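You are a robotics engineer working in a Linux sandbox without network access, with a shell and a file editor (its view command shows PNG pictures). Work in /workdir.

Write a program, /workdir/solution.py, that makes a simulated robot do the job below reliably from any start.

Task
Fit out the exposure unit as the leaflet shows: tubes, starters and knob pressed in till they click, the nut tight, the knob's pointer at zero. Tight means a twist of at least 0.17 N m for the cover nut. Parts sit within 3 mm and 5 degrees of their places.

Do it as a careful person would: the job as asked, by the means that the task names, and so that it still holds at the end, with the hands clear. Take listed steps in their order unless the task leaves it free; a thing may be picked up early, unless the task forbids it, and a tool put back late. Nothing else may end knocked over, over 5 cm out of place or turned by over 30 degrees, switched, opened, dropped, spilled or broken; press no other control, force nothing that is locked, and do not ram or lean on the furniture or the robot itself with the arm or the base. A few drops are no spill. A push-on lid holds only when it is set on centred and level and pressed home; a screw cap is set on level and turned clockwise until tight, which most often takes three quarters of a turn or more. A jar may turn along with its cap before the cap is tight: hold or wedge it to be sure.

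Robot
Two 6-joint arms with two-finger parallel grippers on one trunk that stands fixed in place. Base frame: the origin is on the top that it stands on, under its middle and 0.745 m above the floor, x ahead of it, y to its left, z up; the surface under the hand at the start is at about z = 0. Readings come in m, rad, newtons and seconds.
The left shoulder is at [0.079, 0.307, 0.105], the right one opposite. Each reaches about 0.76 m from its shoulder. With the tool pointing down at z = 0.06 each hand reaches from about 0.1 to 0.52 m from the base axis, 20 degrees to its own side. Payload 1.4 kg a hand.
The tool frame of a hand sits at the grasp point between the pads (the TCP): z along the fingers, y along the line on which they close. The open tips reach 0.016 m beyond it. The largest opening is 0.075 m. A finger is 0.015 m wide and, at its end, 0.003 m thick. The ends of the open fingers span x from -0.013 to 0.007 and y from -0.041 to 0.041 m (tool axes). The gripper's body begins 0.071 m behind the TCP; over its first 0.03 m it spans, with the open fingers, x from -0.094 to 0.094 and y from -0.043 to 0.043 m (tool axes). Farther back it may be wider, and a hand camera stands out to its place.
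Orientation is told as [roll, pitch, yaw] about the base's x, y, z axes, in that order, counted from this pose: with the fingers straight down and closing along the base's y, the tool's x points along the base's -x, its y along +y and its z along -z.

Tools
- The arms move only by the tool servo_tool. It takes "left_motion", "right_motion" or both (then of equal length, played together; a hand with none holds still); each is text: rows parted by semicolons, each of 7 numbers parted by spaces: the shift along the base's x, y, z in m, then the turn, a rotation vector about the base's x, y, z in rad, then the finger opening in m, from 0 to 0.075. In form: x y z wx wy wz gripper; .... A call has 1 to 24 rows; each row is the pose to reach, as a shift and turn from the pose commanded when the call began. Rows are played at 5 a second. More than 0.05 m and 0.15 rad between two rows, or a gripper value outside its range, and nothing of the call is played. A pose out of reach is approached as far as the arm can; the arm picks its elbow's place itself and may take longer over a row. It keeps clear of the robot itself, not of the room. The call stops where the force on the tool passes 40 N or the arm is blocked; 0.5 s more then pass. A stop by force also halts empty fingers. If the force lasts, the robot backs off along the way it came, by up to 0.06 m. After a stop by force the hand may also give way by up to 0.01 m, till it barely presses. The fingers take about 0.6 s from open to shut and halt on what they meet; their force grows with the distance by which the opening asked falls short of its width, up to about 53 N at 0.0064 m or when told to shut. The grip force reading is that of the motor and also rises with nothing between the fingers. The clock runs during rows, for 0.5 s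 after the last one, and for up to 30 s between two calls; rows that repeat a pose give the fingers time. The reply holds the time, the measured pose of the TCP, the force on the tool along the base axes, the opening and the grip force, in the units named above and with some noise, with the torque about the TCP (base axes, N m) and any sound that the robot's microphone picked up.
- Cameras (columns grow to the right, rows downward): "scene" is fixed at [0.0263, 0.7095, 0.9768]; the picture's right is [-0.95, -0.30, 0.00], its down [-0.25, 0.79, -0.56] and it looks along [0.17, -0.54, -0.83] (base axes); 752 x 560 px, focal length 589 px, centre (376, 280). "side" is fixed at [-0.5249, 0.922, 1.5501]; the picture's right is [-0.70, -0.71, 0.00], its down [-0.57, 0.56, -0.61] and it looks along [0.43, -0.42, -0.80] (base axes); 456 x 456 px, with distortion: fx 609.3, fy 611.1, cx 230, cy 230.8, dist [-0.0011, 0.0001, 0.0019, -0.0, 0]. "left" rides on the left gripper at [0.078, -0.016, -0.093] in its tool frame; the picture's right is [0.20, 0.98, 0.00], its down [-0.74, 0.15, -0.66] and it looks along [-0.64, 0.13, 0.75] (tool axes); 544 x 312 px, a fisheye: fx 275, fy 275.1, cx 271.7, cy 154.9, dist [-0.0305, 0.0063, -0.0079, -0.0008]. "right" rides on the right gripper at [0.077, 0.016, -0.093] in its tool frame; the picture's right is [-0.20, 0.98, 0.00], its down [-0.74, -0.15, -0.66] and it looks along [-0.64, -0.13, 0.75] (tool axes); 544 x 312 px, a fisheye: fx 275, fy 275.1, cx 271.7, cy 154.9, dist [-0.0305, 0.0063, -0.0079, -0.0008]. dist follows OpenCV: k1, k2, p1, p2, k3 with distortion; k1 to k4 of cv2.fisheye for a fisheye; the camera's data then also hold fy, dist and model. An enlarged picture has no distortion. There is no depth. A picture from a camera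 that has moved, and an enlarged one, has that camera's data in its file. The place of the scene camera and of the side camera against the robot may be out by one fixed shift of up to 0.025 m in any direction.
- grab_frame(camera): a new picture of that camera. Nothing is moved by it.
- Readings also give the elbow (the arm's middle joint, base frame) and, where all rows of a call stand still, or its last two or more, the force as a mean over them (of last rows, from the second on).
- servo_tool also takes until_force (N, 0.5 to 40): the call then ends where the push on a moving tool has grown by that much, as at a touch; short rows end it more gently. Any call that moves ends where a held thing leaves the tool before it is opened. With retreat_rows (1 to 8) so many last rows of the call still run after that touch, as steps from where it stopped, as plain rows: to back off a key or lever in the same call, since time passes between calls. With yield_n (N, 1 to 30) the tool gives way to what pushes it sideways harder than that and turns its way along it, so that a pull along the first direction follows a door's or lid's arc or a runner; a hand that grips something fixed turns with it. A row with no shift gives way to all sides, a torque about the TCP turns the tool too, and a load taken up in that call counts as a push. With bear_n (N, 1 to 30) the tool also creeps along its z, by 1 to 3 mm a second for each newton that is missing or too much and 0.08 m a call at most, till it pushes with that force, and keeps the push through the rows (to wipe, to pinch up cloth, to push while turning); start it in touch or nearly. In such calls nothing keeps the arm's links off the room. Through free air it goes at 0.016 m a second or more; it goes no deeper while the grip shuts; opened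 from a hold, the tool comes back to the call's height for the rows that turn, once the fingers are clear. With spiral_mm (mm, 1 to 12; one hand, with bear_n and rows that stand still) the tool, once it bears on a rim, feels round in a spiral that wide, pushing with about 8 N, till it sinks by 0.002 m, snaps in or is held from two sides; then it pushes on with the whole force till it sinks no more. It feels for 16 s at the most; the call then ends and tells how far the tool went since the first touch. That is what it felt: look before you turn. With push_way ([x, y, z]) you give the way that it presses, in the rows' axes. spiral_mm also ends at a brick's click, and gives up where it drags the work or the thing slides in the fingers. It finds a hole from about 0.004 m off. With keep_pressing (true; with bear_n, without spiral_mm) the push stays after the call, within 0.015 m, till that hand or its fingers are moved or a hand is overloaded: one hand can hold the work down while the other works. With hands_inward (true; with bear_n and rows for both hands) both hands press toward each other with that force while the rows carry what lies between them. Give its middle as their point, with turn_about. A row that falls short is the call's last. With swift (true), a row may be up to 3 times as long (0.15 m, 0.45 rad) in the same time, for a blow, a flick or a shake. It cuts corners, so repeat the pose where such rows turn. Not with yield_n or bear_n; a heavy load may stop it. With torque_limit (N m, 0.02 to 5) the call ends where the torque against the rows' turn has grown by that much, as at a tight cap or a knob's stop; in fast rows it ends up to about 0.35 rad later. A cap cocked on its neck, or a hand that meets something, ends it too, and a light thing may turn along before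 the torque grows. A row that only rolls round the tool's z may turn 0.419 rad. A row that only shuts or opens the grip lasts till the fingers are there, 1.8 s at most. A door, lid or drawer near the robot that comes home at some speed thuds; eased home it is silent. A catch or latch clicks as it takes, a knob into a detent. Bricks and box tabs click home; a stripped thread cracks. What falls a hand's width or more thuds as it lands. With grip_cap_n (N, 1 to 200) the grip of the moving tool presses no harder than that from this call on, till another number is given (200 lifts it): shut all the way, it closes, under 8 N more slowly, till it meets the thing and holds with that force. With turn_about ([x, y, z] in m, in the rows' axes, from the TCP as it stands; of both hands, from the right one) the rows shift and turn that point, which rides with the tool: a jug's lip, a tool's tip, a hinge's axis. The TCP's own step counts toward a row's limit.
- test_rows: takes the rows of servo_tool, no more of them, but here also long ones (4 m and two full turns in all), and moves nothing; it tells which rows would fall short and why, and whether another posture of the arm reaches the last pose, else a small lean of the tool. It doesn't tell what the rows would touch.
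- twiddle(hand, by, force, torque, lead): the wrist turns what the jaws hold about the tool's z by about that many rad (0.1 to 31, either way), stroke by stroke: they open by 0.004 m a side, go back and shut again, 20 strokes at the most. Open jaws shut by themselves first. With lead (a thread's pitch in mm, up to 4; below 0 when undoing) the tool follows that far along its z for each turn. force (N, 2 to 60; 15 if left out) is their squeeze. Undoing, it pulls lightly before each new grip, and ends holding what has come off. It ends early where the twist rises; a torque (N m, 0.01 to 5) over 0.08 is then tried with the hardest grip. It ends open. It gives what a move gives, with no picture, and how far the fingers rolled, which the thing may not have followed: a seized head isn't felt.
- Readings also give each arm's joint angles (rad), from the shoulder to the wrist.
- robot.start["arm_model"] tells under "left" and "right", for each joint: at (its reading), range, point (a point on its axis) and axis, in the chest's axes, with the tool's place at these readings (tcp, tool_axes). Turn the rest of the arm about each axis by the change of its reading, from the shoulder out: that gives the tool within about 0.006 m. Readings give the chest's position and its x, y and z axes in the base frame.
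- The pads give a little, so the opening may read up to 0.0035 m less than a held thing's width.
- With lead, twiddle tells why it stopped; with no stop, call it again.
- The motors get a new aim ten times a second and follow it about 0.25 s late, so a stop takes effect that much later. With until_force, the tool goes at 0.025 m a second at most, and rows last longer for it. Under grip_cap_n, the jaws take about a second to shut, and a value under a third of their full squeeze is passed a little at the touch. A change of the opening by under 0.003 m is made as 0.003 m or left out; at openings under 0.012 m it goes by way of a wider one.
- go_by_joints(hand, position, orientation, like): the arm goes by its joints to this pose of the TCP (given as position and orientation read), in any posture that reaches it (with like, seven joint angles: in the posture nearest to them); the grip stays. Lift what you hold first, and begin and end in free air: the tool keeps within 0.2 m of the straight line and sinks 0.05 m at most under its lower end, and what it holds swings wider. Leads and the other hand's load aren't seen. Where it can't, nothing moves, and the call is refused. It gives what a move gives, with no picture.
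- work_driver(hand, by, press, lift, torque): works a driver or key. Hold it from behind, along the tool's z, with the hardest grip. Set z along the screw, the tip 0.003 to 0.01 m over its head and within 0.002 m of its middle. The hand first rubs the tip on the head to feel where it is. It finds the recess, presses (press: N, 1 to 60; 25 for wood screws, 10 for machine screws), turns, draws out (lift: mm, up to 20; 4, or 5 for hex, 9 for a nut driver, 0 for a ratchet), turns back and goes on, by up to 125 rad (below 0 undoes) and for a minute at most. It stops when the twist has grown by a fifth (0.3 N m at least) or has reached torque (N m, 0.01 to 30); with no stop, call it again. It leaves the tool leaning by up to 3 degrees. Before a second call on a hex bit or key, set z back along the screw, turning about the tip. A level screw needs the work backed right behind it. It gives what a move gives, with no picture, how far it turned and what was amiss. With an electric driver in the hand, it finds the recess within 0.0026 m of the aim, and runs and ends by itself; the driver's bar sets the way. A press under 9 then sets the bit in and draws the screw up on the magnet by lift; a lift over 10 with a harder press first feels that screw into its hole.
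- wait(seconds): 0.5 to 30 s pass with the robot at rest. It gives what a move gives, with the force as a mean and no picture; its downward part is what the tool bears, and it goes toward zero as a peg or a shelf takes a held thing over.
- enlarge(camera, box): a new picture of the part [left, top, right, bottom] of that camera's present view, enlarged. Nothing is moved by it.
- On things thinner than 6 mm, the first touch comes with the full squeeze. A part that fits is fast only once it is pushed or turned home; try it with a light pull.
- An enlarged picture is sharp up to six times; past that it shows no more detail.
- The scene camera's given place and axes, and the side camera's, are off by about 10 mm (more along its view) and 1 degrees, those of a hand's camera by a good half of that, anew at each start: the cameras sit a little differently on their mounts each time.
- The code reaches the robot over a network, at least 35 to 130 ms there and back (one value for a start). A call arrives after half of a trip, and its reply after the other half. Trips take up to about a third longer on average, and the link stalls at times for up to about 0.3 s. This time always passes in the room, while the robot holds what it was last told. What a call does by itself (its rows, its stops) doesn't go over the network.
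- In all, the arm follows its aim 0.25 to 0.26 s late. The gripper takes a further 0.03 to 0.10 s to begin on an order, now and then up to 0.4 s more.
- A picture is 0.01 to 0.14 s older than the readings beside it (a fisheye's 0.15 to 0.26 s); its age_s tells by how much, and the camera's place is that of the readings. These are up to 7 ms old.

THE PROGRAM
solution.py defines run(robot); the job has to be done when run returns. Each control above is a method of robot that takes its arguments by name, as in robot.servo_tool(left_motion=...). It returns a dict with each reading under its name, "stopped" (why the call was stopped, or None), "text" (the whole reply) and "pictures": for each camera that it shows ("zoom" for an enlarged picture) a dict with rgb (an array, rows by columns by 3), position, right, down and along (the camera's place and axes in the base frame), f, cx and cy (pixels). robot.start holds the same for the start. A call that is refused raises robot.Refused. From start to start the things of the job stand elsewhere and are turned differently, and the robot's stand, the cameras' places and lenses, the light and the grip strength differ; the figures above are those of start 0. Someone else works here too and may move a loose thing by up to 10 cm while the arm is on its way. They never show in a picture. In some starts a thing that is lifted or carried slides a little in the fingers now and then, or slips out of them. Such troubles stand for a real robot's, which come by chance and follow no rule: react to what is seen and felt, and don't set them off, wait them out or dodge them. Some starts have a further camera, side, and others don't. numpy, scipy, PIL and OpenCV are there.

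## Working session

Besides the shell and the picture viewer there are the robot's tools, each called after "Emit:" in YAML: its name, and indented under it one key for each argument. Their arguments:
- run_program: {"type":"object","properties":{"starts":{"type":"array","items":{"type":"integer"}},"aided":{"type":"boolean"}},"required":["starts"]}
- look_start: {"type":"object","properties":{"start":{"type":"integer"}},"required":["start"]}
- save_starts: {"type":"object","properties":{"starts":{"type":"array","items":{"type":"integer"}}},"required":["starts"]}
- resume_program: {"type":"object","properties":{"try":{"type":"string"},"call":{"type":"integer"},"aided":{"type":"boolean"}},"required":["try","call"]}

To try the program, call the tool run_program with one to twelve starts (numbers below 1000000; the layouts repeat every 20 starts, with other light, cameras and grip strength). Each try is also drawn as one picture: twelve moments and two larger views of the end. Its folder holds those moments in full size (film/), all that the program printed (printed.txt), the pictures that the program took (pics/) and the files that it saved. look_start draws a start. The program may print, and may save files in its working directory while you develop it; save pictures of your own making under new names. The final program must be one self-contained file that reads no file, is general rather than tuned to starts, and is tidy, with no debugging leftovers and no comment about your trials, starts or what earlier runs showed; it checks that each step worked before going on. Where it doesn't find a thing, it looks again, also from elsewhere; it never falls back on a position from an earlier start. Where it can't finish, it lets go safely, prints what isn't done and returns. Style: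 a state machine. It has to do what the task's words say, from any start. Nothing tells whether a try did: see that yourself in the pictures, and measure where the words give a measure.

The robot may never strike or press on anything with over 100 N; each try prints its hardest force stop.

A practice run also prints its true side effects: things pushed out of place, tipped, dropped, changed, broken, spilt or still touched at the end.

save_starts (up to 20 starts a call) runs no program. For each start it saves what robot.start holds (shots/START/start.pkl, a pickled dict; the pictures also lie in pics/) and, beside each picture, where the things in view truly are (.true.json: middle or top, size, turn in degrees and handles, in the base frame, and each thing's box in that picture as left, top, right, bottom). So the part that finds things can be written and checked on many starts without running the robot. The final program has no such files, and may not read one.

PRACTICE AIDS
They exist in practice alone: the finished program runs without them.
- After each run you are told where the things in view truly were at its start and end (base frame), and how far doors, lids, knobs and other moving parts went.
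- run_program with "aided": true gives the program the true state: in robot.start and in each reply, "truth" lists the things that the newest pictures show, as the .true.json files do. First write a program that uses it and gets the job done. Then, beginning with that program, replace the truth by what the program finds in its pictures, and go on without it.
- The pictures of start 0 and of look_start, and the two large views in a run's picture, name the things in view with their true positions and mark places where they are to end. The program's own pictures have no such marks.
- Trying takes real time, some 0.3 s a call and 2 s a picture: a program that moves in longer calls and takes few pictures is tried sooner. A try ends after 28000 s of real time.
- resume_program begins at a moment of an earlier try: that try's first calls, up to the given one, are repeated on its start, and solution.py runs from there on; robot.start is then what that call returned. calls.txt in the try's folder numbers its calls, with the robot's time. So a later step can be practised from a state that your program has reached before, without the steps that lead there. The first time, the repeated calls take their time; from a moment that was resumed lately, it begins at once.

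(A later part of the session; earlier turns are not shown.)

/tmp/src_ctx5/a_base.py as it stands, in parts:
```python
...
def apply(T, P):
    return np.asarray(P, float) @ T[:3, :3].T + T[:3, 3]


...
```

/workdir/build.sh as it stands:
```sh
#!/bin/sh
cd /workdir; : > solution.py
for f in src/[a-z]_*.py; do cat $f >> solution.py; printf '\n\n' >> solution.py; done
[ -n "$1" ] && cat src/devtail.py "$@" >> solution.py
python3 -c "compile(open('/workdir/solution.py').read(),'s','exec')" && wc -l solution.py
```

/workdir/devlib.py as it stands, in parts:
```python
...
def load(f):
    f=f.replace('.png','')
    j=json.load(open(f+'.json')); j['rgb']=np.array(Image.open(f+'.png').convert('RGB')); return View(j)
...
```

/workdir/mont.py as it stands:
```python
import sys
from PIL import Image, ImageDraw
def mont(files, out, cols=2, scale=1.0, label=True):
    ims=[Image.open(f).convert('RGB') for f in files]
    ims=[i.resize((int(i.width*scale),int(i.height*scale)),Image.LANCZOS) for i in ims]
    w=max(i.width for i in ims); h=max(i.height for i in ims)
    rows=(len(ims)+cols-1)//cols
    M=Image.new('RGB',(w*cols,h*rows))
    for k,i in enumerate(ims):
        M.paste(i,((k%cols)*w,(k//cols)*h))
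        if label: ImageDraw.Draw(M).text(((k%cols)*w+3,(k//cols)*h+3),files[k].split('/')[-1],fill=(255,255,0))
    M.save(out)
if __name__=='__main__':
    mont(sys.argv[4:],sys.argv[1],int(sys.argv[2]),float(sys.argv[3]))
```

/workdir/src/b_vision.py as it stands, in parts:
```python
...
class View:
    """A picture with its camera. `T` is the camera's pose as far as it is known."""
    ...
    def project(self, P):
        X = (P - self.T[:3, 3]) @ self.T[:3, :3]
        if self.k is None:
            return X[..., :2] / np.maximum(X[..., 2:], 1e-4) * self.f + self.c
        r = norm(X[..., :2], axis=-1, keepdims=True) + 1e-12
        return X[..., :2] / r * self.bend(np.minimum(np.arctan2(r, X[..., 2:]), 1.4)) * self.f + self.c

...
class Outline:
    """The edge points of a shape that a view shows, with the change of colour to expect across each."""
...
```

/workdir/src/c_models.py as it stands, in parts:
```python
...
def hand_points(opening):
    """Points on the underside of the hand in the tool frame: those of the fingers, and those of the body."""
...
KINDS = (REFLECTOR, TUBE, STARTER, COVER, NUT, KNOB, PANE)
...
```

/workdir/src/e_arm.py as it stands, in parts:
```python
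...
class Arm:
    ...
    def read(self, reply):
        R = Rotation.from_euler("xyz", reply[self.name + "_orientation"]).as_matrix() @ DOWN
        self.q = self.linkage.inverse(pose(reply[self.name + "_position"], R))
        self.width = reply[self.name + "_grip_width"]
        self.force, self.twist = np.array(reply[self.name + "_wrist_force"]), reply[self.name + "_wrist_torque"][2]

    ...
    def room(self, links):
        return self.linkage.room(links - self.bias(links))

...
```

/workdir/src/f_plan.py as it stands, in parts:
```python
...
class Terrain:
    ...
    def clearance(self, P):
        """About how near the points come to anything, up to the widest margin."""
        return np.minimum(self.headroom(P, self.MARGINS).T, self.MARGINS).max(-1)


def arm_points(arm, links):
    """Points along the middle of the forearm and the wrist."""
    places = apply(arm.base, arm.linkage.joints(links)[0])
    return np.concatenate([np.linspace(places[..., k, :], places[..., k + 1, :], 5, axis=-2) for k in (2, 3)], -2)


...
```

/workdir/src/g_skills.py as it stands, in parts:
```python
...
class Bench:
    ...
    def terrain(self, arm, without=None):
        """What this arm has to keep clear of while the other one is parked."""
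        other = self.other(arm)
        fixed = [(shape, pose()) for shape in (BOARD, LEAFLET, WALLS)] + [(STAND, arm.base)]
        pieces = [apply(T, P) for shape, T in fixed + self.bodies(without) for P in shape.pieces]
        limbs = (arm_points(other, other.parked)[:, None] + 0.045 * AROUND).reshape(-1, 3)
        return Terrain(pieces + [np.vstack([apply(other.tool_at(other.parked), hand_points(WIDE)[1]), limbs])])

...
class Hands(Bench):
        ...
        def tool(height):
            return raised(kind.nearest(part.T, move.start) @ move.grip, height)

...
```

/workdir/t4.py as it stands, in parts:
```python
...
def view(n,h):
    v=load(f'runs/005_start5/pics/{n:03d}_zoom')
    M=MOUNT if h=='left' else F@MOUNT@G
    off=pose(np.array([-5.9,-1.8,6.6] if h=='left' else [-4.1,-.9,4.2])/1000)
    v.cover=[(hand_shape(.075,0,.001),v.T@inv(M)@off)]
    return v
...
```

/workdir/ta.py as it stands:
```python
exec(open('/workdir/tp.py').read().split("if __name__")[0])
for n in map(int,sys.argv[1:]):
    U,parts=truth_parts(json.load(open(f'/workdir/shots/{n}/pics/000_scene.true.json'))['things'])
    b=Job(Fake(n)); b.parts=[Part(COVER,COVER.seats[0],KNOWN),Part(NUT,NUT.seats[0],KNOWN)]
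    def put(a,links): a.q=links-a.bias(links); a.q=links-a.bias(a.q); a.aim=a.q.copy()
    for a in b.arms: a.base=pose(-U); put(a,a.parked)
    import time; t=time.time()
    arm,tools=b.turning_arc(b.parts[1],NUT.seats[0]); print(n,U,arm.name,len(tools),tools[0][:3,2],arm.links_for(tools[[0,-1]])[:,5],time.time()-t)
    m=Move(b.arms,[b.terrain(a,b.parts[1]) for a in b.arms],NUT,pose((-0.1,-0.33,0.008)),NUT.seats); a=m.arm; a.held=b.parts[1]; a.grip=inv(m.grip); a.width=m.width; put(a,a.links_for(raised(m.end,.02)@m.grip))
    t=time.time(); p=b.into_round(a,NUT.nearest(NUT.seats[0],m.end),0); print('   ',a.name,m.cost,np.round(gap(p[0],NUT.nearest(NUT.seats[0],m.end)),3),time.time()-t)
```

```bash
cd /workdir && python3 ta.py 0 2 3 6 7 2>&1 | grep -v "^    "; /usr/bin/time -f "%M KB %e s" python3 tp.py 3 | tail -22 | cut -c1-150
```

```text
0 [0.33  0.1   0.009] right 31 [-0.1165  0.2498 -0.9613] [-1.2099  1.4208] 0.43505239486694336
2 [0.38  0.15  0.009] left 25 [ 0.2387  0.1378 -0.9613] [ 1.2305 -0.8577] 0.5297973155975342
3 [0.38  0.25  0.009] left 31 [ 0.1949  0.1949 -0.9613] [ 1.2844 -1.3482] 0.305631160736084
6 [0.33  0.25  0.009] left 31 [ 0.2112  0.1772 -0.9613] [ 1.2734 -1.3639] 0.5028729438781738
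7 [0.38  0.05  0.009] right 31 [-0.0943  0.259  -0.9613] [-1.3064  1.3235] 0.557358980178833bash: /usr/bin/time: No such file or directory
```

```bash
cd /workdir && ./build.sh /dev/null
```

```text
1966 solution.py
```

Emit:
run_program:
  starts: [4,5,6,7,12,15,19]
  aided: true

```text
start 4: the program ran to its end; ended at 1955 s after 820 calls; force stops 0; side effects: none; picture: runs/013_start4/film.png
truly, at the start (base frame, m): reflector middle [0.538, -0.217, 0.021], turned -93.0 degrees; timer cover middle [0.195, 0.077, 0.022], turned 178.0 degrees; framed pane middle [0.462, 0.486, 0.018], turned -90.0 degrees; cover nut middle [0.213, -0.055, 0.017], turned 100.0 degrees; timer knob middle [0.186, -0.244, 0.018], turned -122.0 degrees; ultraviolet tube middle [0.216, 0.475, 0.028], turned -90.0 degrees; lamp starter middle [0.287, -0.071, 0.02], turned -155.0 degrees; ultraviolet tube middle [0.252, 0.475, 0.028], turned -90.0 degrees; lamp starter middle [0.316, -0.118, 0.02], turned -179.0 degrees; ultraviolet tube middle [0.288, 0.475, 0.028], turned -90.0 degrees; lamp starter middle [0.291, -0.198, 0.02], turned -44.0 degrees; ultraviolet tube middle [0.324, 0.475, 0.028], turned -90.0 degrees; lamp starter middle [0.344, -0.288, 0.02], turned -38.0 degrees; tube rest middle [0.27, 0.475, 0.018], turned -90.0 degrees; exposure unit middle [0.38, 0.15, 0.042], turned -90.0 degrees; exposure unit job board middle [0.47, 0.15, 0.005], turned -90.0 degrees
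truly, at the end (base frame, m): reflector middle [0.379, 0.191, 0.027], turned 90.0 degrees; timer cover middle [0.38, 0.027, 0.069], turned -90.0 degrees; framed pane middle [0.381, 0.192, 0.065], turned -90.0 degrees; cover nut middle [0.38, 0.028, 0.072], turned 101.0 degrees; timer knob middle [0.324, 0.027, 0.073], turned -90.0 degrees; ultraviolet tube middle [0.409, 0.191, 0.037], turned 90.0 degrees; lamp starter middle [0.404, 0.028, 0.035], turned 166.0 degrees; ultraviolet tube middle [0.313, 0.191, 0.037], turned 90.0 degrees; lamp starter middle [0.356, 0.028, 0.035], turned 165.0 degrees; ultraviolet tube middle [0.351, 0.191, 0.037], turned 90.0 degrees; lamp starter middle [0.311, 0.028, 0.035], turned 149.0 degrees; ultraviolet tube middle [0.447, 0.191, 0.037], turned 90.0 degrees; lamp starter middle [0.449, 0.028, 0.035], turned -152.0 degrees; tube rest middle [0.27, 0.475, 0.018], turned -90.0 degrees; exposure unit middle [0.38, 0.15, 0.042], turned -90.0 degrees; exposure unit job board middle [0.47, 0.15, 0.005], turned -90.0 degrees
Setback: the left arm has no free way.
Setback: the fingers missed the timer cover.
The exposure unit is fitted out.
calls 820 t 1955 cpu 316 mem 418

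start 5: the program ran to its end; ended at 1248 s after 385 calls; force stops 0; side effects: none; picture: runs/013_start5/film.png
truly, at the start (base frame, m): reflector middle [0.465, -0.142, 0.021], turned -15.0 degrees; timer cover middle [0.44, 0.033, 0.022], turned -90.0 degrees; framed pane middle [0.534, 0.647, 0.018], turned -106.0 degrees; cover nut middle [0.165, -0.05, 0.011], turned 75.0 degrees; timer knob middle [0.235, -0.125, 0.018], turned -160.0 degrees; ultraviolet tube middle [0.216, 0.575, 0.028], turned -90.0 degrees; lamp starter middle [0.256, 0.057, 0.02], turned -159.0 degrees; ultraviolet tube middle [0.252, 0.575, 0.028], turned -90.0 degrees; lamp starter middle [0.297, -0.001, 0.02], turned -59.0 degrees; ultraviolet tube middle [0.288, 0.575, 0.028], turned -90.0 degrees; lamp starter middle [0.307, -0.155, 0.02], turned 14.0 degrees; ultraviolet tube middle [0.324, 0.575, 0.028], turned -90.0 degrees; lamp starter middle [0.28, -0.202, 0.02], turned -108.0 degrees; exposure unit middle [0.38, 0.25, 0.042], turned -90.0 degrees; exposure unit job board middle [0.47, 0.25, 0.005], turned -90.0 degrees; exposure unit leaflet middle [0.651, 0.25, 0.142], turned -90.0 degrees
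truly, at the end (base frame, m): reflector middle [0.474, -0.143, 0.021], turned -14.0 degrees; timer cover middle [0.44, 0.033, 0.022], turned -90.0 degrees; framed pane middle [0.534, 0.647, 0.018], turned -106.0 degrees; cover nut middle [0.165, -0.05, 0.011], turned 75.0 degrees; timer knob middle [0.238, -0.123, 0.018], turned -162.0 degrees; ultraviolet tube middle [0.216, 0.575, 0.028], turned -90.0 degrees; lamp starter middle [0.256, 0.057, 0.02], turned -159.0 degrees; ultraviolet tube middle [0.252, 0.575, 0.028], turned -90.0 degrees; lamp starter middle [0.297, -0.001, 0.02], turned -59.0 degrees; ultraviolet tube middle [0.288, 0.575, 0.028], turned -90.0 degrees; lamp starter middle [0.307, -0.155, 0.02], turned 14.0 degrees; ultraviolet tube middle [0.324, 0.575, 0.028], turned -90.0 degrees; lamp starter middle [0.28, -0.202, 0.02], turned -108.0 degrees; tube rest middle [0.27, 0.575, 0.018], turned -90.0 degrees; exposure unit middle [0.38, 0.25, 0.042], turned -90.0 degrees; exposure unit job board middle [0.47, 0.25, 0.005], turned -90.0 degrees
Setback: the reflector is not where it was.
Setback: the right arm has no free way.
Setback: something is under the right hand.
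Setback: something is under the right hand.
Setback: something is under the right hand.
Setback: something is under the right hand.
Setback: something is under the right hand.
Setback: something is under the right hand.
Setback: no reflector was found.
Setback: something is under the right hand.
Not fitted: reflector (1), tube (4), starter (4), timer cover (1), nut (1), knob (1), pane (1)
calls 385 t 1248 cpu 478 mem 419

start 6: the program ran to its end; ended at 1919 s after 784 calls; force stops 0; side effects: none; picture: runs/013_start6/film.png
truly, at the start (base frame, m): reflector middle [0.452, -0.167, 0.021], turned 54.0 degrees; timer cover middle [0.39, 0.033, 0.022], turned -90.0 degrees; framed pane middle [0.439, 0.615, 0.018], turned -4.0 degrees; cover nut middle [0.158, -0.027, 0.017], turned -172.0 degrees; timer knob middle [0.185, -0.125, 0.018], turned -160.0 degrees; ultraviolet tube middle [0.166, 0.575, 0.028], turned -90.0 degrees; lamp starter middle [0.251, 0.037, 0.02], turned 136.0 degrees; ultraviolet tube middle [0.202, 0.575, 0.028], turned -90.0 degrees; lamp starter middle [0.278, -0.057, 0.02], turned 72.0 degrees; ultraviolet tube middle [0.238, 0.575, 0.028], turned -90.0 degrees; lamp starter middle [0.253, -0.191, 0.02], turned 88.0 degrees; ultraviolet tube middle [0.274, 0.575, 0.028], turned -90.0 degrees; lamp starter middle [0.201, -0.292, 0.011], turned -87.0 degrees; exposure unit job board middle [0.42, 0.25, 0.005], turned -90.0 degrees; exposure unit middle [0.33, 0.25, 0.042], turned -90.0 degrees; exposure unit leaflet middle [0.601, 0.25, 0.142], turned -90.0 degrees
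truly, at the end (base frame, m): reflector middle [0.329, 0.291, 0.027], turned -90.0 degrees; timer cover middle [0.329, 0.128, 0.069], turned -90.0 degrees; framed pane middle [0.33, 0.291, 0.065], turned -90.0 degrees; cover nut middle [0.33, 0.128, 0.072], turned -160.0 degrees; timer knob middle [0.273, 0.128, 0.073], turned -90.0 degrees; ultraviolet tube middle [0.359, 0.291, 0.037], turned -90.0 degrees; lamp starter middle [0.399, 0.128, 0.035], turned -62.0 degrees; ultraviolet tube middle [0.397, 0.291, 0.037], turned 90.0 degrees; lamp starter middle [0.261, 0.128, 0.035], turned -70.0 degrees; ultraviolet tube middle [0.301, 0.291, 0.037], turned 90.0 degrees; lamp starter middle [0.354, 0.128, 0.035], turned -128.0 degrees; ultraviolet tube middle [0.263, 0.291, 0.037], turned 90.0 degrees; lamp starter middle [0.306, 0.128, 0.035], turned -128.0 degrees; tube rest middle [0.22, 0.575, 0.018], turned -90.0 degrees; exposure unit middle [0.33, 0.25, 0.042], turned -90.0 degrees; exposure unit job board middle [0.42, 0.25, 0.005], turned -90.0 degrees
Setback: something is under the right hand.
Setback: no way was found to grip the tube.
Setback: no way was found to grip the nut.
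The exposure unit is fitted out.
calls 784 t 1919 cpu 338 mem 417

start 7: the program ran to its end; ended at 1911 s after 819 calls; force stops 0; side effects: none; picture: runs/013_start7/film.png
truly, at the start (base frame, m): reflector middle [0.485, -0.359, 0.021], turned 150.0 degrees; timer cover middle [0.44, -0.167, 0.022], turned -90.0 degrees; framed pane middle [0.497, 0.429, 0.018], turned -163.0 degrees; cover nut middle [0.175, -0.063, 0.01], turned -33.0 degrees; timer knob middle [0.235, -0.325, 0.018], turned -160.0 degrees; ultraviolet tube middle [0.216, 0.375, 0.028], turned -90.0 degrees; lamp starter middle [0.263, -0.215, 0.02], turned 134.0 degrees; ultraviolet tube middle [0.252, 0.375, 0.028], turned -90.0 degrees; lamp starter middle [0.313, -0.279, 0.02], turned 67.0 degrees; ultraviolet tube middle [0.288, 0.375, 0.028], turned -90.0 degrees; lamp starter middle [0.295, -0.333, 0.027], turned -90.0 degrees; ultraviolet tube middle [0.324, 0.375, 0.028], turned -90.0 degrees; lamp starter middle [0.284, -0.379, 0.02], turned 108.0 degrees; tube rest middle [0.27, 0.375, 0.018], turned -90.0 degrees; exposure unit middle [0.38, 0.05, 0.042], turned -90.0 degrees; exposure unit job board middle [0.47, 0.05, 0.005], turned -90.0 degrees
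truly, at the end (base frame, m): reflector middle [0.382, 0.093, 0.027], turned -90.0 degrees; timer cover middle [0.379, -0.071, 0.069], turned -90.0 degrees; framed pane middle [0.381, 0.091, 0.065], turned 90.0 degrees; cover nut middle [0.38, -0.072, 0.072], turned -19.0 degrees; timer knob middle [0.323, -0.072, 0.073], turned -90.0 degrees; ultraviolet tube middle [0.313, 0.091, 0.037], turned 90.0 degrees; lamp starter middle [0.356, -0.072, 0.035], turned 139.0 degrees; ultraviolet tube middle [0.447, 0.091, 0.037], turned 90.0 degrees; lamp starter middle [0.449, -0.072, 0.035], turned 121.0 degrees; ultraviolet tube middle [0.351, 0.091, 0.037], turned 90.0 degrees; lamp starter middle [0.311, -0.072, 0.035], turned -120.0 degrees; ultraviolet tube middle [0.409, 0.091, 0.037], turned 90.0 degrees; lamp starter middle [0.404, -0.072, 0.035], turned 151.0 degrees; tube rest middle [0.269, 0.375, 0.018], turned -90.0 degrees; exposure unit middle [0.38, 0.05, 0.042], turned -90.0 degrees; exposure unit job board middle [0.47, 0.05, 0.005], turned -90.0 degrees
Setback: the reflector is not where it was.
Setback: the timer cover does not go in.
Setback: no way was found to grip the nut.
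Setback: something is under the left hand.
The exposure unit is fitted out.
calls 819 t 1911 cpu 296 mem 285

start 12: the program ran to its end; ended at 2898 s after 1138 calls; force stops 0; side effects: none; picture: runs/013_start12/film.png
truly, at the start (base frame, m): reflector middle [0.389, -0.3, 0.021], turned -96.0 degrees; timer cover middle [0.39, -0.117, 0.022], turned -90.0 degrees; framed pane middle [0.457, 0.51, 0.018], turned -23.0 degrees; cover nut middle [0.162, -0.219, 0.017], turned 125.0 degrees; timer knob middle [0.139, -0.323, 0.018], turned -9.0 degrees; ultraviolet tube middle [0.166, 0.425, 0.028], turned -90.0 degrees; lamp starter middle [0.211, -0.104, 0.02], turned 73.0 degrees; ultraviolet tube middle [0.202, 0.425, 0.028], turned -90.0 degrees; lamp starter middle [0.219, -0.228, 0.02], turned 55.0 degrees; ultraviolet tube middle [0.238, 0.425, 0.028], turned -90.0 degrees; lamp starter middle [0.245, -0.283, 0.027], turned -90.0 degrees; ultraviolet tube middle [0.274, 0.425, 0.028], turned -90.0 degrees; lamp starter middle [0.202, -0.34, 0.02], turned 173.0 degrees; tube rest middle [0.22, 0.425, 0.018], turned -90.0 degrees; exposure unit middle [0.33, 0.1, 0.042], turned -90.0 degrees; exposure unit job board middle [0.42, 0.1, 0.005], turned -90.0 degrees
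truly, at the end (base frame, m): reflector middle [0.329, 0.142, 0.027], turned -90.0 degrees; timer cover middle [0.329, -0.021, 0.069], turned -90.0 degrees; framed pane middle [0.457, 0.51, 0.018], turned -23.0 degrees; cover nut middle [0.33, -0.022, 0.072], turned -75.0 degrees; timer knob middle [0.139, -0.323, 0.018], turned -9.0 degrees; ultraviolet tube middle [0.397, 0.141, 0.037], turned 90.0 degrees; lamp starter middle [0.306, -0.022, 0.035], turned -81.0 degrees; ultraviolet tube middle [0.359, 0.141, 0.037], turned 90.0 degrees; lamp starter middle [0.261, -0.022, 0.035], turned 122.0 degrees; ultraviolet tube middle [0.263, 0.141, 0.037], turned 90.0 degrees; lamp starter middle [0.354, -0.022, 0.035], turned -120.0 degrees; ultraviolet tube middle [0.301, 0.141, 0.037], turned 90.0 degrees; lamp starter middle [0.399, -0.022, 0.035], turned 151.0 degrees; tube rest middle [0.22, 0.425, 0.018], turned -90.0 degrees; exposure unit middle [0.33, 0.1, 0.042], turned -90.0 degrees; exposure unit job board middle [0.42, 0.1, 0.005], turned -90.0 degrees
Setback: the right arm was stopped: stopped in row 24 (right hand): the held thing left the tool; the commanded pose is now the measured one.
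Setback: no nut was found.
Setback: no nut was found.
Setback: no nut was found.
Setback: no nut was found.
Setback: no nut was found.
Setback: no nut was found.
Setback: no nut was found.
Setback: no nut was found.
Setback: no nut was found.
Not fitted: nut (1), knob (1), pane (1)
calls 1138 t 2898 cpu 336 mem 200

start 15: the program ran to its end; ended at 208 s after 60 calls; force stops 0; side effects: none; picture: runs/013_start15/film.png
truly, at the start (base frame, m): reflector middle [0.458, -0.184, 0.021], turned 94.0 degrees; timer cover middle [0.44, 0.033, 0.022], turned -90.0 degrees; framed pane middle [0.462, 0.586, 0.018], turned -90.0 degrees; cover nut middle [0.172, 0.034, 0.011], turned 91.0 degrees; timer knob middle [0.236, -0.094, 0.018], turned 156.0 degrees; ultraviolet tube middle [0.216, 0.575, 0.028], turned -90.0 degrees; lamp starter middle [0.251, 0.036, 0.02], turned -140.0 degrees; ultraviolet tube middle [0.252, 0.575, 0.028], turned -90.0 degrees; lamp starter middle [0.295, -0.079, 0.027], turned -90.0 degrees; ultraviolet tube middle [0.288, 0.575, 0.028], turned -90.0 degrees; lamp starter middle [0.295, -0.133, 0.027], turned -90.0 degrees; ultraviolet tube middle [0.324, 0.575, 0.028], turned -90.0 degrees; lamp starter middle [0.284, -0.183, 0.02], turned -84.0 degrees; exposure unit middle [0.38, 0.25, 0.042], turned -90.0 degrees; exposure unit job board middle [0.47, 0.25, 0.005], turned -90.0 degrees; exposure unit leaflet middle [0.651, 0.25, 0.142], turned -90.0 degrees
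truly, at the end (base frame, m): reflector middle [0.458, -0.184, 0.021], turned 94.0 degrees; timer cover middle [0.44, 0.033, 0.022], turned -90.0 degrees; framed pane middle [0.462, 0.586, 0.018], turned -90.0 degrees; cover nut middle [0.172, 0.034, 0.011], turned 91.0 degrees; timer knob middle [0.236, -0.094, 0.018], turned 156.0 degrees; ultraviolet tube middle [0.216, 0.575, 0.028], turned -90.0 degrees; lamp starter middle [0.251, 0.036, 0.02], turned -140.0 degrees; ultraviolet tube middle [0.252, 0.575, 0.028], turned -90.0 degrees; lamp starter middle [0.295, -0.079, 0.027], turned -90.0 degrees; ultraviolet tube middle [0.288, 0.575, 0.028], turned -90.0 degrees; lamp starter middle [0.295, -0.133, 0.027], turned -90.0 degrees; ultraviolet tube middle [0.324, 0.575, 0.028], turned -90.0 degrees; lamp starter middle [0.284, -0.183, 0.02], turned -84.0 degrees; exposure unit middle [0.38, 0.25, 0.042], turned -90.0 degrees; exposure unit job board middle [0.47, 0.25, 0.005], turned -90.0 degrees; exposure unit leaflet middle [0.651, 0.25, 0.142], turned -90.0 degrees
Setback: the left arm has no free way.
Setback: the left arm has no free way.
Setback: the left arm has no free way.
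Setback: the left arm has no free way.
Setback: the left arm has no free way.
Setback: the left arm has no free way.
Setback: the left arm has no free way.
Setback: the left arm has no free way.
Setback: the left arm has no free way.
Setback: the left arm has no free way.
Setback: the left arm has no free way.
Setback: the left arm has no free way.
Setback: the left arm has no free way.
Setback: the left arm has no free way.
Not fitted: reflector (1), tube (4), starter (4), timer cover (1), nut (1), knob (1), pane (1)
calls 60 t 208 cpu 135 mem 152

start 19: the program ran to its end; ended at 2822 s after 1018 calls; force stops 0; side effects: none; picture: runs/013_start19/film.png
truly, at the start (base frame, m): reflector middle [0.463, -0.196, 0.021], turned 88.0 degrees; timer cover middle [0.178, 0.03, 0.021], turned -165.0 degrees; framed pane middle [0.504, 0.651, 0.018], turned -72.0 degrees; cover nut middle [0.164, -0.103, 0.011], turned 88.0 degrees; timer knob middle [0.25, -0.148, 0.018], turned 57.0 degrees; ultraviolet tube middle [0.216, 0.575, 0.028], turned -90.0 degrees; lamp starter middle [0.29, 0.005, 0.02], turned 167.0 degrees; ultraviolet tube middle [0.252, 0.575, 0.028], turned -90.0 degrees; lamp starter middle [0.267, -0.059, 0.02], turned -122.0 degrees; ultraviolet tube middle [0.288, 0.575, 0.028], turned -90.0 degrees; lamp starter middle [0.295, -0.133, 0.027], turned -90.0 degrees; ultraviolet tube middle [0.324, 0.575, 0.028], turned -90.0 degrees; lamp starter middle [0.295, -0.187, 0.027], turned -90.0 degrees; exposure unit middle [0.38, 0.25, 0.042], turned -90.0 degrees; exposure unit job board middle [0.47, 0.25, 0.005], turned -90.0 degrees; exposure unit leaflet middle [0.651, 0.25, 0.142], turned -90.0 degrees
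truly, at the end (base frame, m): reflector middle [0.383, 0.291, 0.027], turned -90.0 degrees; timer cover middle [0.178, 0.03, 0.021], turned -165.0 degrees; framed pane middle [0.504, 0.651, 0.018], turned -72.0 degrees; cover nut middle [0.164, -0.103, 0.011], turned 88.0 degrees; timer knob middle [0.25, -0.148, 0.018], turned 57.0 degrees; ultraviolet tube middle [0.352, 0.292, 0.037], turned 90.0 degrees; lamp starter middle [0.289, 0.003, 0.02], turned -105.0 degrees; ultraviolet tube middle [0.373, 0.304, 0.044], turned 86.0 degrees; lamp starter middle [0.265, -0.059, 0.02], turned 159.0 degrees; ultraviolet tube middle [0.289, 0.579, 0.028], turned -89.0 degrees; lamp starter middle [0.295, -0.133, 0.027], turned -90.0 degrees; ultraviolet tube middle [0.324, 0.577, 0.028], turned -89.0 degrees; lamp starter middle [0.295, -0.187, 0.027], turned -90.0 degrees; tube rest middle [0.271, 0.574, 0.018], turned -88.0 degrees; exposure unit middle [0.381, 0.25, 0.042], turned -90.0 degrees; exposure unit job board middle [0.47, 0.25, 0.005], turned -90.0 degrees
Setback: the tube has come out of its catch.
Setback: the tube does not go in.
Setback: the tube does not go in.
Setback: the tube does not go in.
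Setback: the tube does not go in.
Setback: the tube does not go in.
Setback: the tube does not go in.
Setback: the tube does not go in.
Setback: no tube was found.
Setback: the tube does not go in.
Not fitted: tube (4), starter (4), timer cover (1), nut (1), knob (1), pane (1)
calls 1018 t 2822 cpu 552 mem 251
```

```bash
cd /workdir
echo == 15; tail -32 runs/013_start15/log.txt | cut -c1-170 | head -24; grep -n "LOOK\|NOTE\|TROUBLE" runs/013_start15/log.txt | head -30 | cut -c1-170
```

```text
== 15
[41]  LOOK (0.0 0.0 30.0) left
[42] TROUBLE Trouble('the left arm has no free way')
[42] STATE recover t 147 cpu 90
[42] STATE set_up t 147 cpu 90
[44]   fit f0044_015_hand sup 0.72 n 140 moved (-0.0 -0.0 0.0)(-0.0 0.0 -0.0) pri (0.1 0.1 0.1) post (0.1 0.1 0.1)
[46]   fit f0046_016_hand sup 0.84 n 155 moved (-0.0 -0.0 -0.0)(0.0 0.0 -0.0) pri (0.1 0.0 0.1) post (0.1 0.0 0.1)
[47]  LOOK (0.0 0.0 30.0) left
[48] TROUBLE Trouble('the left arm has no free way')
[48] STATE recover t 168 cpu 99
[48] STATE set_up t 168 cpu 99
[50]   fit f0050_017_hand sup 0.67 n 140 moved (-0.0 -0.0 -0.0)(0.0 0.0 -0.0) pri (0.1 0.1 0.1) post (0.1 0.0 0.1)
[52]   fit f0052_018_hand sup 0.84 n 155 moved (-0.0 -0.0 -0.0)(0.0 0.0 -0.0) pri (0.1 0.0 0.1) post (0.1 0.0 0.1)
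[53]  LOOK (0.0 0.0 30.0) left
[54] TROUBLE Trouble('the left arm has no free way')
[54] STATE recover t 188 cpu 110
[54] STATE set_up t 188 cpu 110
[56]   fit f0056_019_hand sup 0.72 n 140 moved (-0.0 -0.0 0.0)(-0.0 0.0 0.0) pri (0.1 0.0 0.1) post (0.1 0.0 0.1)
[58]   fit f0058_020_hand sup 0.84 n 155 moved (-0.0 -0.0 -0.0)(0.0 0.0 -0.0) pri (0.1 0.0 0.1) post (0.1 0.0 0.1)
[59]  LOOK (0.0 0.0 30.0) left
[60] TROUBLE Trouble('the left arm has no free way')
[60] STATE recover t 208 cpu 120
[60] STATE finish t 208 cpu 120
[60] TROUBLE Trouble('the left arm has no free way')
[60] STATE recover t 208 cpu 124
4:[5]  LOOK (0.0 0.0 30.0) left
5:[6] TROUBLE Trouble('the left arm has no free way')
10:[11]  LOOK (0.0 0.0 30.0) left
11:[12] TROUBLE Trouble('the left arm has no free way')
16:[17]  LOOK (0.0 0.0 30.0) left
17:[18] TROUBLE Trouble('the left arm has no free way')
22:[23]  LOOK (0.0 0.0 30.0) left
23:[24] TROUBLE Trouble('the left arm has no free way')
28:[29]  LOOK (0.0 0.0 30.0) left
29:[30] TROUBLE Trouble('the left arm has no free way')
34:[35]  LOOK (0.0 0.0 30.0) left
35:[36] TROUBLE Trouble('the left arm has no free way')
40:[41]  LOOK (0.0 0.0 30.0) left
41:[42] TROUBLE Trouble('the left arm has no free way')
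46:[47]  LOOK (0.0 0.0 30.0) left
47:[48] TROUBLE Trouble('the left arm has no free way')
52:[53]  LOOK (0.0 0.0 30.0) left
53:[54] TROUBLE Trouble('the left arm has no free way')
58:[59]  LOOK (0.0 0.0 30.0) left
59:[60] TROUBLE Trouble('the left arm has no free way')
62:[60] TROUBLE Trouble('the left arm has no free way')
65:[60] TROUBLE Trouble('the left arm has no free way')
68:[60] TROUBLE Trouble('the left arm has no free way')
71:[60] TROUBLE Trouble('the left arm has no free way')
```

```bash
cd /workdir && echo == 5; grep -v "fit f.*\(hand\|unit\)" runs/013_start5/log.txt | cut -c1-200 | sed -n 1,75p
```

```text
== 5
[0] STATE set_up t 0 cpu 1
[5]  LOOK (0.0 0.0 30.0) left
[7]  LOOK (0.0 0.0 30.0) left
[10]  LOOK (0.0 -80.0 30.0) left
[15]  LOOK (0.0 -80.0 30.0) left
[20]  LOOK (0.0 0.0 30.0) right
[23]  LOOK (0.0 -80.0 30.0) right
[27]  LOOK (0.0 -80.0 30.0) right
[29] STATE survey t 78 cpu 22
[32]  LOOK (-130.0 -270.0 10.0) left
[35]  NOTE nut (-216.5 -299.8 2.8) up 0.00 sup 0.66 truth-est (1.5 -0.2 -0.8) yaw 75.0 tilt 90
[36]  NOTE starter (-84.5 -249.7 10.6) up 0.00 sup 0.82 truth-est (1.5 -1.3 0.4) yaw -59.0 tilt 90
[37]  NOTE starter (-125.8 -191.5 10.6) up 0.00 sup 0.75 truth-est (1.8 -1.5 0.4) yaw -159.0 tilt 90
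[38]  NOTE starter (-74.5 -403.5 10.6) up -0.00 sup 0.87 truth-est (1.5 -1.5 0.4) yaw 14.0 tilt 90
[39]  LOOK (-110.0 -470.0 10.0) left
[42]  NOTE starter (-101.3 -454.0 10.6) up 0.00 sup 0.87 truth-est (1.3 2.0 0.4) yaw -108.0 tilt 90
[45]  LOOK (120.0 -410.0 10.0) right
[47]  NOTE knob (-147.3 -377.9 0.2) up 1.00 sup 0.86 truth-est (2.3 2.9 8.8) yaw -160.0 tilt 0
[47]  NOTE reflector (109.2 -305.0 12.0) up 1.00 sup 0.89 truth-est (-24.2 -87.0 -0.0) yaw -15.0 tilt 0
[48]  LOOK (50.0 -230.0 10.0) right
[52]  LOOK (-110.0 330.0 10.0) left
[53]  NOTE tube (-56.2 327.4 19.2) up 0.00 sup 0.82 truth-est (0.2 -2.4 -0.2) yaw -90.0 tilt 0
[53]  NOTE tube (-92.0 327.8 19.1) up 0.00 sup 0.81 truth-est (0.0 -2.8 -0.1) yaw -90.0 tilt 0
[53]  NOTE tube (-128.0 333.4 19.2) up -0.00 sup 0.83 truth-est (0.0 -8.4 -0.2) yaw -90.0 tilt 0
[54]  LOOK (130.0 380.0 10.0) left
[55]  NOTE pane (155.3 400.5 9.0) up 1.00 sup 0.60 truth-est (-1.3 -3.5 -0.0) yaw -106.0 tilt 0
[57]  LOOK (-180.0 0.0 10.0) right
[60]  LOOK (-40.0 330.0 10.0) left
[62]  LOOK (-250.0 330.0 10.0) left
[64]  LOOK (-40.0 110.0 10.0) left
[66]  LOOK (-40.0 550.0 10.0) left
[68]  LOOK (150.0 330.0 10.0) left
[72]  LOOK (-250.0 110.0 10.0) right
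[76]  LOOK (-250.0 550.0 10.0) left
[78]  LOOK (150.0 110.0 10.0) left
[80]  LOOK (150.0 550.0 10.0) left
[83]  LOOK (-40.0 -110.0 10.0) right
[85]  LOOK (-250.0 -110.0 10.0) right
[88]  LOOK (150.0 -110.0 10.0) left
[90]  LOOK (-40.0 -330.0 10.0) left
[92]  LOOK (-250.0 -330.0 10.0) left
[94]  LOOK (150.0 -330.0 10.0) left
[98]  LOOK (-40.0 -550.0 10.0) right
[103]  LOOK (-250.0 -550.0 10.0) left
[107]  LOOK (150.0 -550.0 10.0) right
[108] STATE choose t 452 cpu 218
[108] STATE fetch t 452 cpu 220 reflector right cost 7.8 (109.2 -305.0 12.0) -> (48.3 -298.5 12.0) grip (0.0 2.8 9.4) z [ 0.1129  0.3907 -0.9135]
[111]   fit f0111_015_reflector sup 0.28 n 342 moved (2.8 4.2 -2.9)(1.8 -1.2 -1.1) pri (4.7 4.5 2.3) post (1.8 0.5 0.5)
[111] TROUBLE Trouble('the reflector is not where it was')
[111] STATE recover t 467 cpu 221
[111] STATE survey t 467 cpu 221
[112]  LOOK (109.2 -305.0 10.0) right
[113]  NOTE timer cover (60.5 -220.7 13.0) up 1.00 sup 0.81 truth-est (-0.5 3.7 -0.0) yaw -90.0 tilt 0
[115]  LOOK (150.0 -330.0 10.0) right
[116]  NOTE reflector (83.8 -393.4 12.0) up 1.00 sup 0.81 truth-est (1.2 1.4 -0.0) yaw -15.0 tilt 0
[116] STATE choose t 493 cpu 237
[116] STATE fetch t 493 cpu 239 reflector right cost 9.5 (83.8 -393.4 12.0) -> (-257.9 -329.6 12.0) grip (0.0 -41.0 9.9) z [-0.1328  0.0415 -0.9903]
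[119]   fit f0119_016_reflector sup 0.65 n 454 moved (-0.3 -0.3 -1.4)(-0.6 0.1 0.4) pri (5.2 4.4 2.5) post (0.2 0.2 0.3)
[120]   fingers right (np.float64(0.018000000000000002),) width 0.0179 0.1 moved (0.1 -0.3 -1.3)(0.0 0.2 -0.0)
[121]   slide right (0.1 -1.5 -31.7)(-0.7 -0.4 0.3) left (-0.6 0.8 -1.7)(-0.3 -0.1 0.3) F [-0.5 -0.1  1.6]
[122]   fit f0122_017_reflector sup 0.64 n 494 moved (-0.0 -0.2 -0.1)(0.3 0.0 -0.1) pri (2.9 2.5 1.2) post (0.1 0.2 0.2)
[123]   slide right (-0.6 0.7 -21.8)(-0.0 -0.1 0.2) left (1.4 2.0 0.9)(0.4 -0.4 -0.2) F [-0.7 -0.1  1.3]
[127]   home right (1.4 2.1 0.9)(0.4 -0.4 -0.2) -> (0.7 -0.2 0.0)(0.2 -0.7 -0.1) in 4
[128]   fingers right (0, 200) width 0.0053 55.9 moved (0.3 0.2 0.1)(-0.0 -0.0 -0.2)
[129]   slide right (0.0 0.0 40.0)(0.0 0.0 0.0) left (-0.2 -0.7 4.0)(0.3 -0.9 -0.0) F [-0.2  0.5 -3.2]
[130]   fit f0130_018_reflector sup 0.63 n 426 moved (0.1 -0.3 -0.6)(-0.0 -0.1 -0.1) pri (1.0 0.8 1.5) post (0.2 0.2 0.2)
[130]   HOLD  grip (-0.2 -0.8 0.1)(-0.7 -0.0 0.1) truth-est (-0.2 2.2 -0.1) yaw -15.0 tilt 1
[130] STATE shift t 522 cpu 242
[130] TROUBLE Trouble('the right arm has no free way')
[130] STATE recover t 522 cpu 253
[132]   fit f0132_019_reflector sup 0.63 n 423 moved (-0.1 0.1 0.2)(0.2 -0.2 0.0) pri (1.0 0.8 1.5) post (0.2 0.2 0.2)
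[133]   slide right (-3.2 -0.8 -27.8)(-0.8 0.7 -0.1) left (-0.8 1.7 -1.5)(-0.2 0.3 0.2) F [ 0.4 -1.4  0.4]
[134]   GROPE  F [-0.4  0.1  1.7]
[136]   fingers right (0.0173,) width 0.0175 0.0 moved (0.1 -0.2 -0.0)(-0.0 -0.0 -0.1)
[137] STATE survey t 550 cpu 257
```

```bash
cd /workdir && ls runs/013_start15/pics | head -12; ls runs/013_start15/*.pkl; python3 mont.py /tmp/m.png 2 1 $(ls runs/013_start15/pics/*left.png | sed -n 2,3p); grep -v "fit f.*\(hand\|unit\)" runs/013_start5/log.txt | cut -c1-200 | sed -n 76,112p
```

```text
000_left.json
000_left.png
000_right.json
000_right.png
000_scene.json
000_scene.png
000_side.json
000_side.png
002_zoom.json
002_zoom.png
005_zoom.json
005_zoom.png
runs/013_start15/ck_0060_finish.pkl
runs/013_start15/trace.pkl
[139]   fingers right (0.075,) width 0.0749 0.0 moved (-0.0 0.5 0.6)(0.3 0.2 -0.0)
[139]  LOOK (84.8 -394.5 10.0) right
[140]  NOTE reflector (86.2 -395.9 12.0) up 1.00 sup 0.78 truth-est (0.8 3.9 -0.0) yaw -15.0 tilt 0
[140] STATE choose t 555 cpu 262
[140] STATE fetch t 555 cpu 263 reflector right cost 8.8 (86.2 -395.9 12.0) -> (-193.0 -340.2 12.0) grip (0.0 -18.1 9.7) z [ 0.1331  0.2414 -0.9613]
[142]   fit f0142_020_reflector sup 0.61 n 332 moved (-0.4 1.0 -1.3)(-0.6 -0.4 0.2) pri (4.3 4.3 1.4) post (1.0 0.3 0.4)
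[143]   fingers right (np.float64(0.018000000000000002),) width 0.0182 0.0 moved (0.1 0.4 0.1)(-0.0 0.0 0.0)
[144]   slide right (-0.4 2.1 -35.2)(-0.7 -0.3 -0.1) left (0.9 0.9 -1.2)(-0.2 -0.0 0.1) F [0.4 0.3 0.9]
[145]   fit f0145_021_reflector sup 0.54 n 322 moved (-0.7 0.5 0.5)(0.3 0.1 0.1) pri (2.1 2.1 1.0) post (0.9 0.3 0.4)
[146]   slide right (0.2 1.3 -20.8)(0.1 0.0 0.2) left (2.7 -0.6 2.5)(-0.4 -0.7 0.1) F [ 1.1 -1.7  3.7]
[150]   home right (2.8 -0.6 2.6)(-0.4 -0.7 0.1) -> (-0.1 -1.9 -0.6)(-0.1 -0.4 0.2) in 4
[151]   fingers right (0, 200) width 0.0053 56.2 moved (-0.1 -0.1 -0.1)(0.0 -0.0 -0.0)
[152]   slide right (0.0 0.0 40.0)(0.0 0.0 0.0) left (-1.4 -0.2 1.0)(0.2 -0.2 0.1) F [ 0.7  0.8 -2.2]
[153]   fit f0153_022_reflector sup 0.56 n 260 moved (0.1 -0.0 0.6)(0.0 0.0 0.0) pri (1.0 0.5 1.1) post (0.7 0.2 0.3)
[153]   HOLD  grip (-0.0 0.6 0.2)(0.4 0.0 -0.0) truth-est (-0.2 1.9 -1.7) yaw -15.0 tilt 0
[153] STATE shift t 581 cpu 267
[156]   fit f0156_023_reflector sup 0.71 n 296 moved (-0.1 0.2 0.6)(-0.0 0.1 -0.1) pri (0.6 0.9 1.1) post (0.3 0.6 0.3)
[157] TROUBLE Trouble('something is under the right hand')
[157] STATE recover t 595 cpu 269
[161]   fit f0161_024_reflector sup 0.49 n 296 moved (0.2 -0.0 0.8)(0.1 0.6 0.1) pri (1.0 0.5 1.1) post (0.7 0.2 0.3)
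[162]   slide right (-1.0 0.4 -21.2)(0.1 -0.4 0.2) left (-1.6 0.2 -2.0)(-0.1 0.1 0.2) F [ 0.2 -0.4 -0.9]
[163]   GROPE  F [1.4 0.2 2.9]
[165]   fingers right (0.0173,) width 0.0175 0.1 moved (0.2 -0.4 -0.1)(0.0 -0.0 -0.1)
[166] STATE survey t 618 cpu 274
[168]   fingers right (0.075,) width 0.0749 0.0 moved (-0.1 -0.0 0.0)(-0.0 -0.0 0.0)
[168]  LOOK (86.3 -396.2 10.0) right
[169]  NOTE reflector (88.2 -397.0 12.0) up 1.00 sup 0.73 truth-est (-0.2 3.0 -0.0) yaw -15.0 tilt 0
[169] STATE choose t 624 cpu 280
[169] STATE fetch t 624 cpu 281 reflector right cost 9.1 (88.2 -397.0 12.0) -> (-210.8 -364.3 12.0) grip (0.0 -1.0 9.9) z [ 0.0486  0.1304 -0.9903]
[171]   fit f0171_025_reflector sup 0.64 n 366 moved (0.9 1.0 -1.2)(-0.8 -0.5 -0.0) pri (4.3 4.2 1.3) post (1.1 0.3 0.3)
[172]   fingers right (np.float64(0.018000000000000002),) width 0.0175 0.0 moved (0.2 0.1 0.2)(-0.1 0.1 0.1)
[173]   slide right (2.1 2.4 -33.5)(-0.7 -0.6 -0.2) left (-1.1 0.6 -1.2)(-0.3 0.1 0.2) F [ 0.  -1.6  1.1]
[174]   fit f0174_026_reflector sup 0.54 n 353 moved (-0.2 -0.6 -0.2)(0.0 0.5 -0.0) pri (2.0 1.9 1.0) post (1.0 0.3 0.3)
[175]   slide right (-1.1 0.0 -21.4)(-0.2 0.6 0.2) left (-0.2 -1.1 -1.1)(0.1 0.3 -0.2) F [1.1 0.4 1.1]
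[179]   home right (-0.3 -1.1 -1.1)(0.1 0.3 -0.2) -> (0.5 -3.0 -0.5)(-0.3 -0.1 -0.1) in 4
[180]   fingers right (0, 200) width 0.0053 55.8 moved (0.3 -0.6 0.1)(0.1 -0.0 -0.1)
[181]   slide right (0.0 0.0 40.0)(0.0 0.0 0.0) left (-0.5 0.3 3.0)(0.1 -0.2 -0.0) F [ 0.9  1.4 -2.2]
```

View /tmp/m.png

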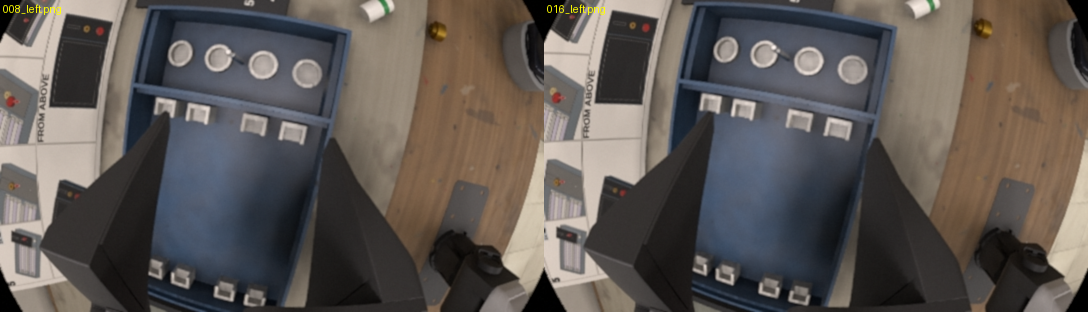

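```bash
cd /workdir && cat > ck.py <<'EOF'
# offline: load a checkpoint with the present sources
import pickle, sys, glob, json, time, os
exec(''.join(open(f).read()+'\n\n' for f in sorted(glob.glob('/workdir/src/[a-z]_*.py'))))
from PIL import Image
np.set_printoptions(precision=4, suppress=True, linewidth=200)
SHARED = {('kind', i): k for i, k in enumerate(KINDS)}
SHARED.update({('seat', i, j): x for i, k in enumerate(KINDS) for j, x in enumerate(k.seats)})
def load_ck(path, robot=None):
    class U(pickle.Unpickler):
        def persistent_load(s, k): return robot if k == ('robot',) else globals()[k[1]] if k[0] == 'cls' else SHARED[k]
    return U(open(path, 'rb')).load()
def pic(f):
    d=json.load(open(f[:-4]+'.json')); d['rgb']=np.array(Image.open(f).convert('RGB')); return View(d)
def overlay(view, bodies, others=(), r=0):
    im = view.rgb.copy()
    for sh, T, col in bodies:
        o = Outline(view, sh, T, others, 4)
        for u, v in view.project(apply(T, o.P)): cv2.circle(im, (int(round(u)), int(round(v))), r, col, -1)
    return im
EOF
cat > t15.py <<'EOF'
exec(open('/workdir/ck.py').read())
j,name,st=load_ck('runs/013_start15/ck_0060_finish.pkl')
for a in j.arms: print(a.base, a.tool[:3,3], a.links, a.room(a.links))
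a=j.arms[0]; ter=j.terrain(a)
f,b=hand_points(a.width)
print(ter.clearance(apply(a.tool,f)), ter.clearance(apply(a.tool,b)), ter.clearance(arm_points(a,a.links)))
print(arm_points(a,a.links))
EOF
python3 t15.py
```

```text
[[-0.999  -0.044   0.      0.3941]
 [ 0.044  -0.999   0.      0.3177]
 [ 0.      0.      1.     -0.009 ]
 [ 0.      0.      0.      1.    ]] [0.0688 0.1389 0.1733] [-0.0471 -0.223   1.9774  1.1976  1.0656  1.594 ] 0.34158961616718586
[[-0.999  -0.044   0.      0.3941]
 [ 0.044  -0.999   0.      0.3177]
 [ 0.      0.      1.     -0.009 ]
 [ 0.      0.      0.      1.    ]] [0.1665 0.6278 0.1581] [-0.002  -0.4178  1.9729  1.3066  1.5665 -0.0009] 0.2342711906525632
0.05 0.05 0.024
[[0.3593 0.0208 0.3535]
 [0.2963 0.0206 0.357 ]
 [0.2334 0.0204 0.3606]
 [0.1704 0.0202 0.3641]
 [0.1075 0.02   0.3677]
 [0.1075 0.02   0.3677]
 [0.104  0.02   0.3495]
 [0.1005 0.02   0.3314]
 [0.097  0.02   0.3132]
 [0.0935 0.02   0.295 ]]
```

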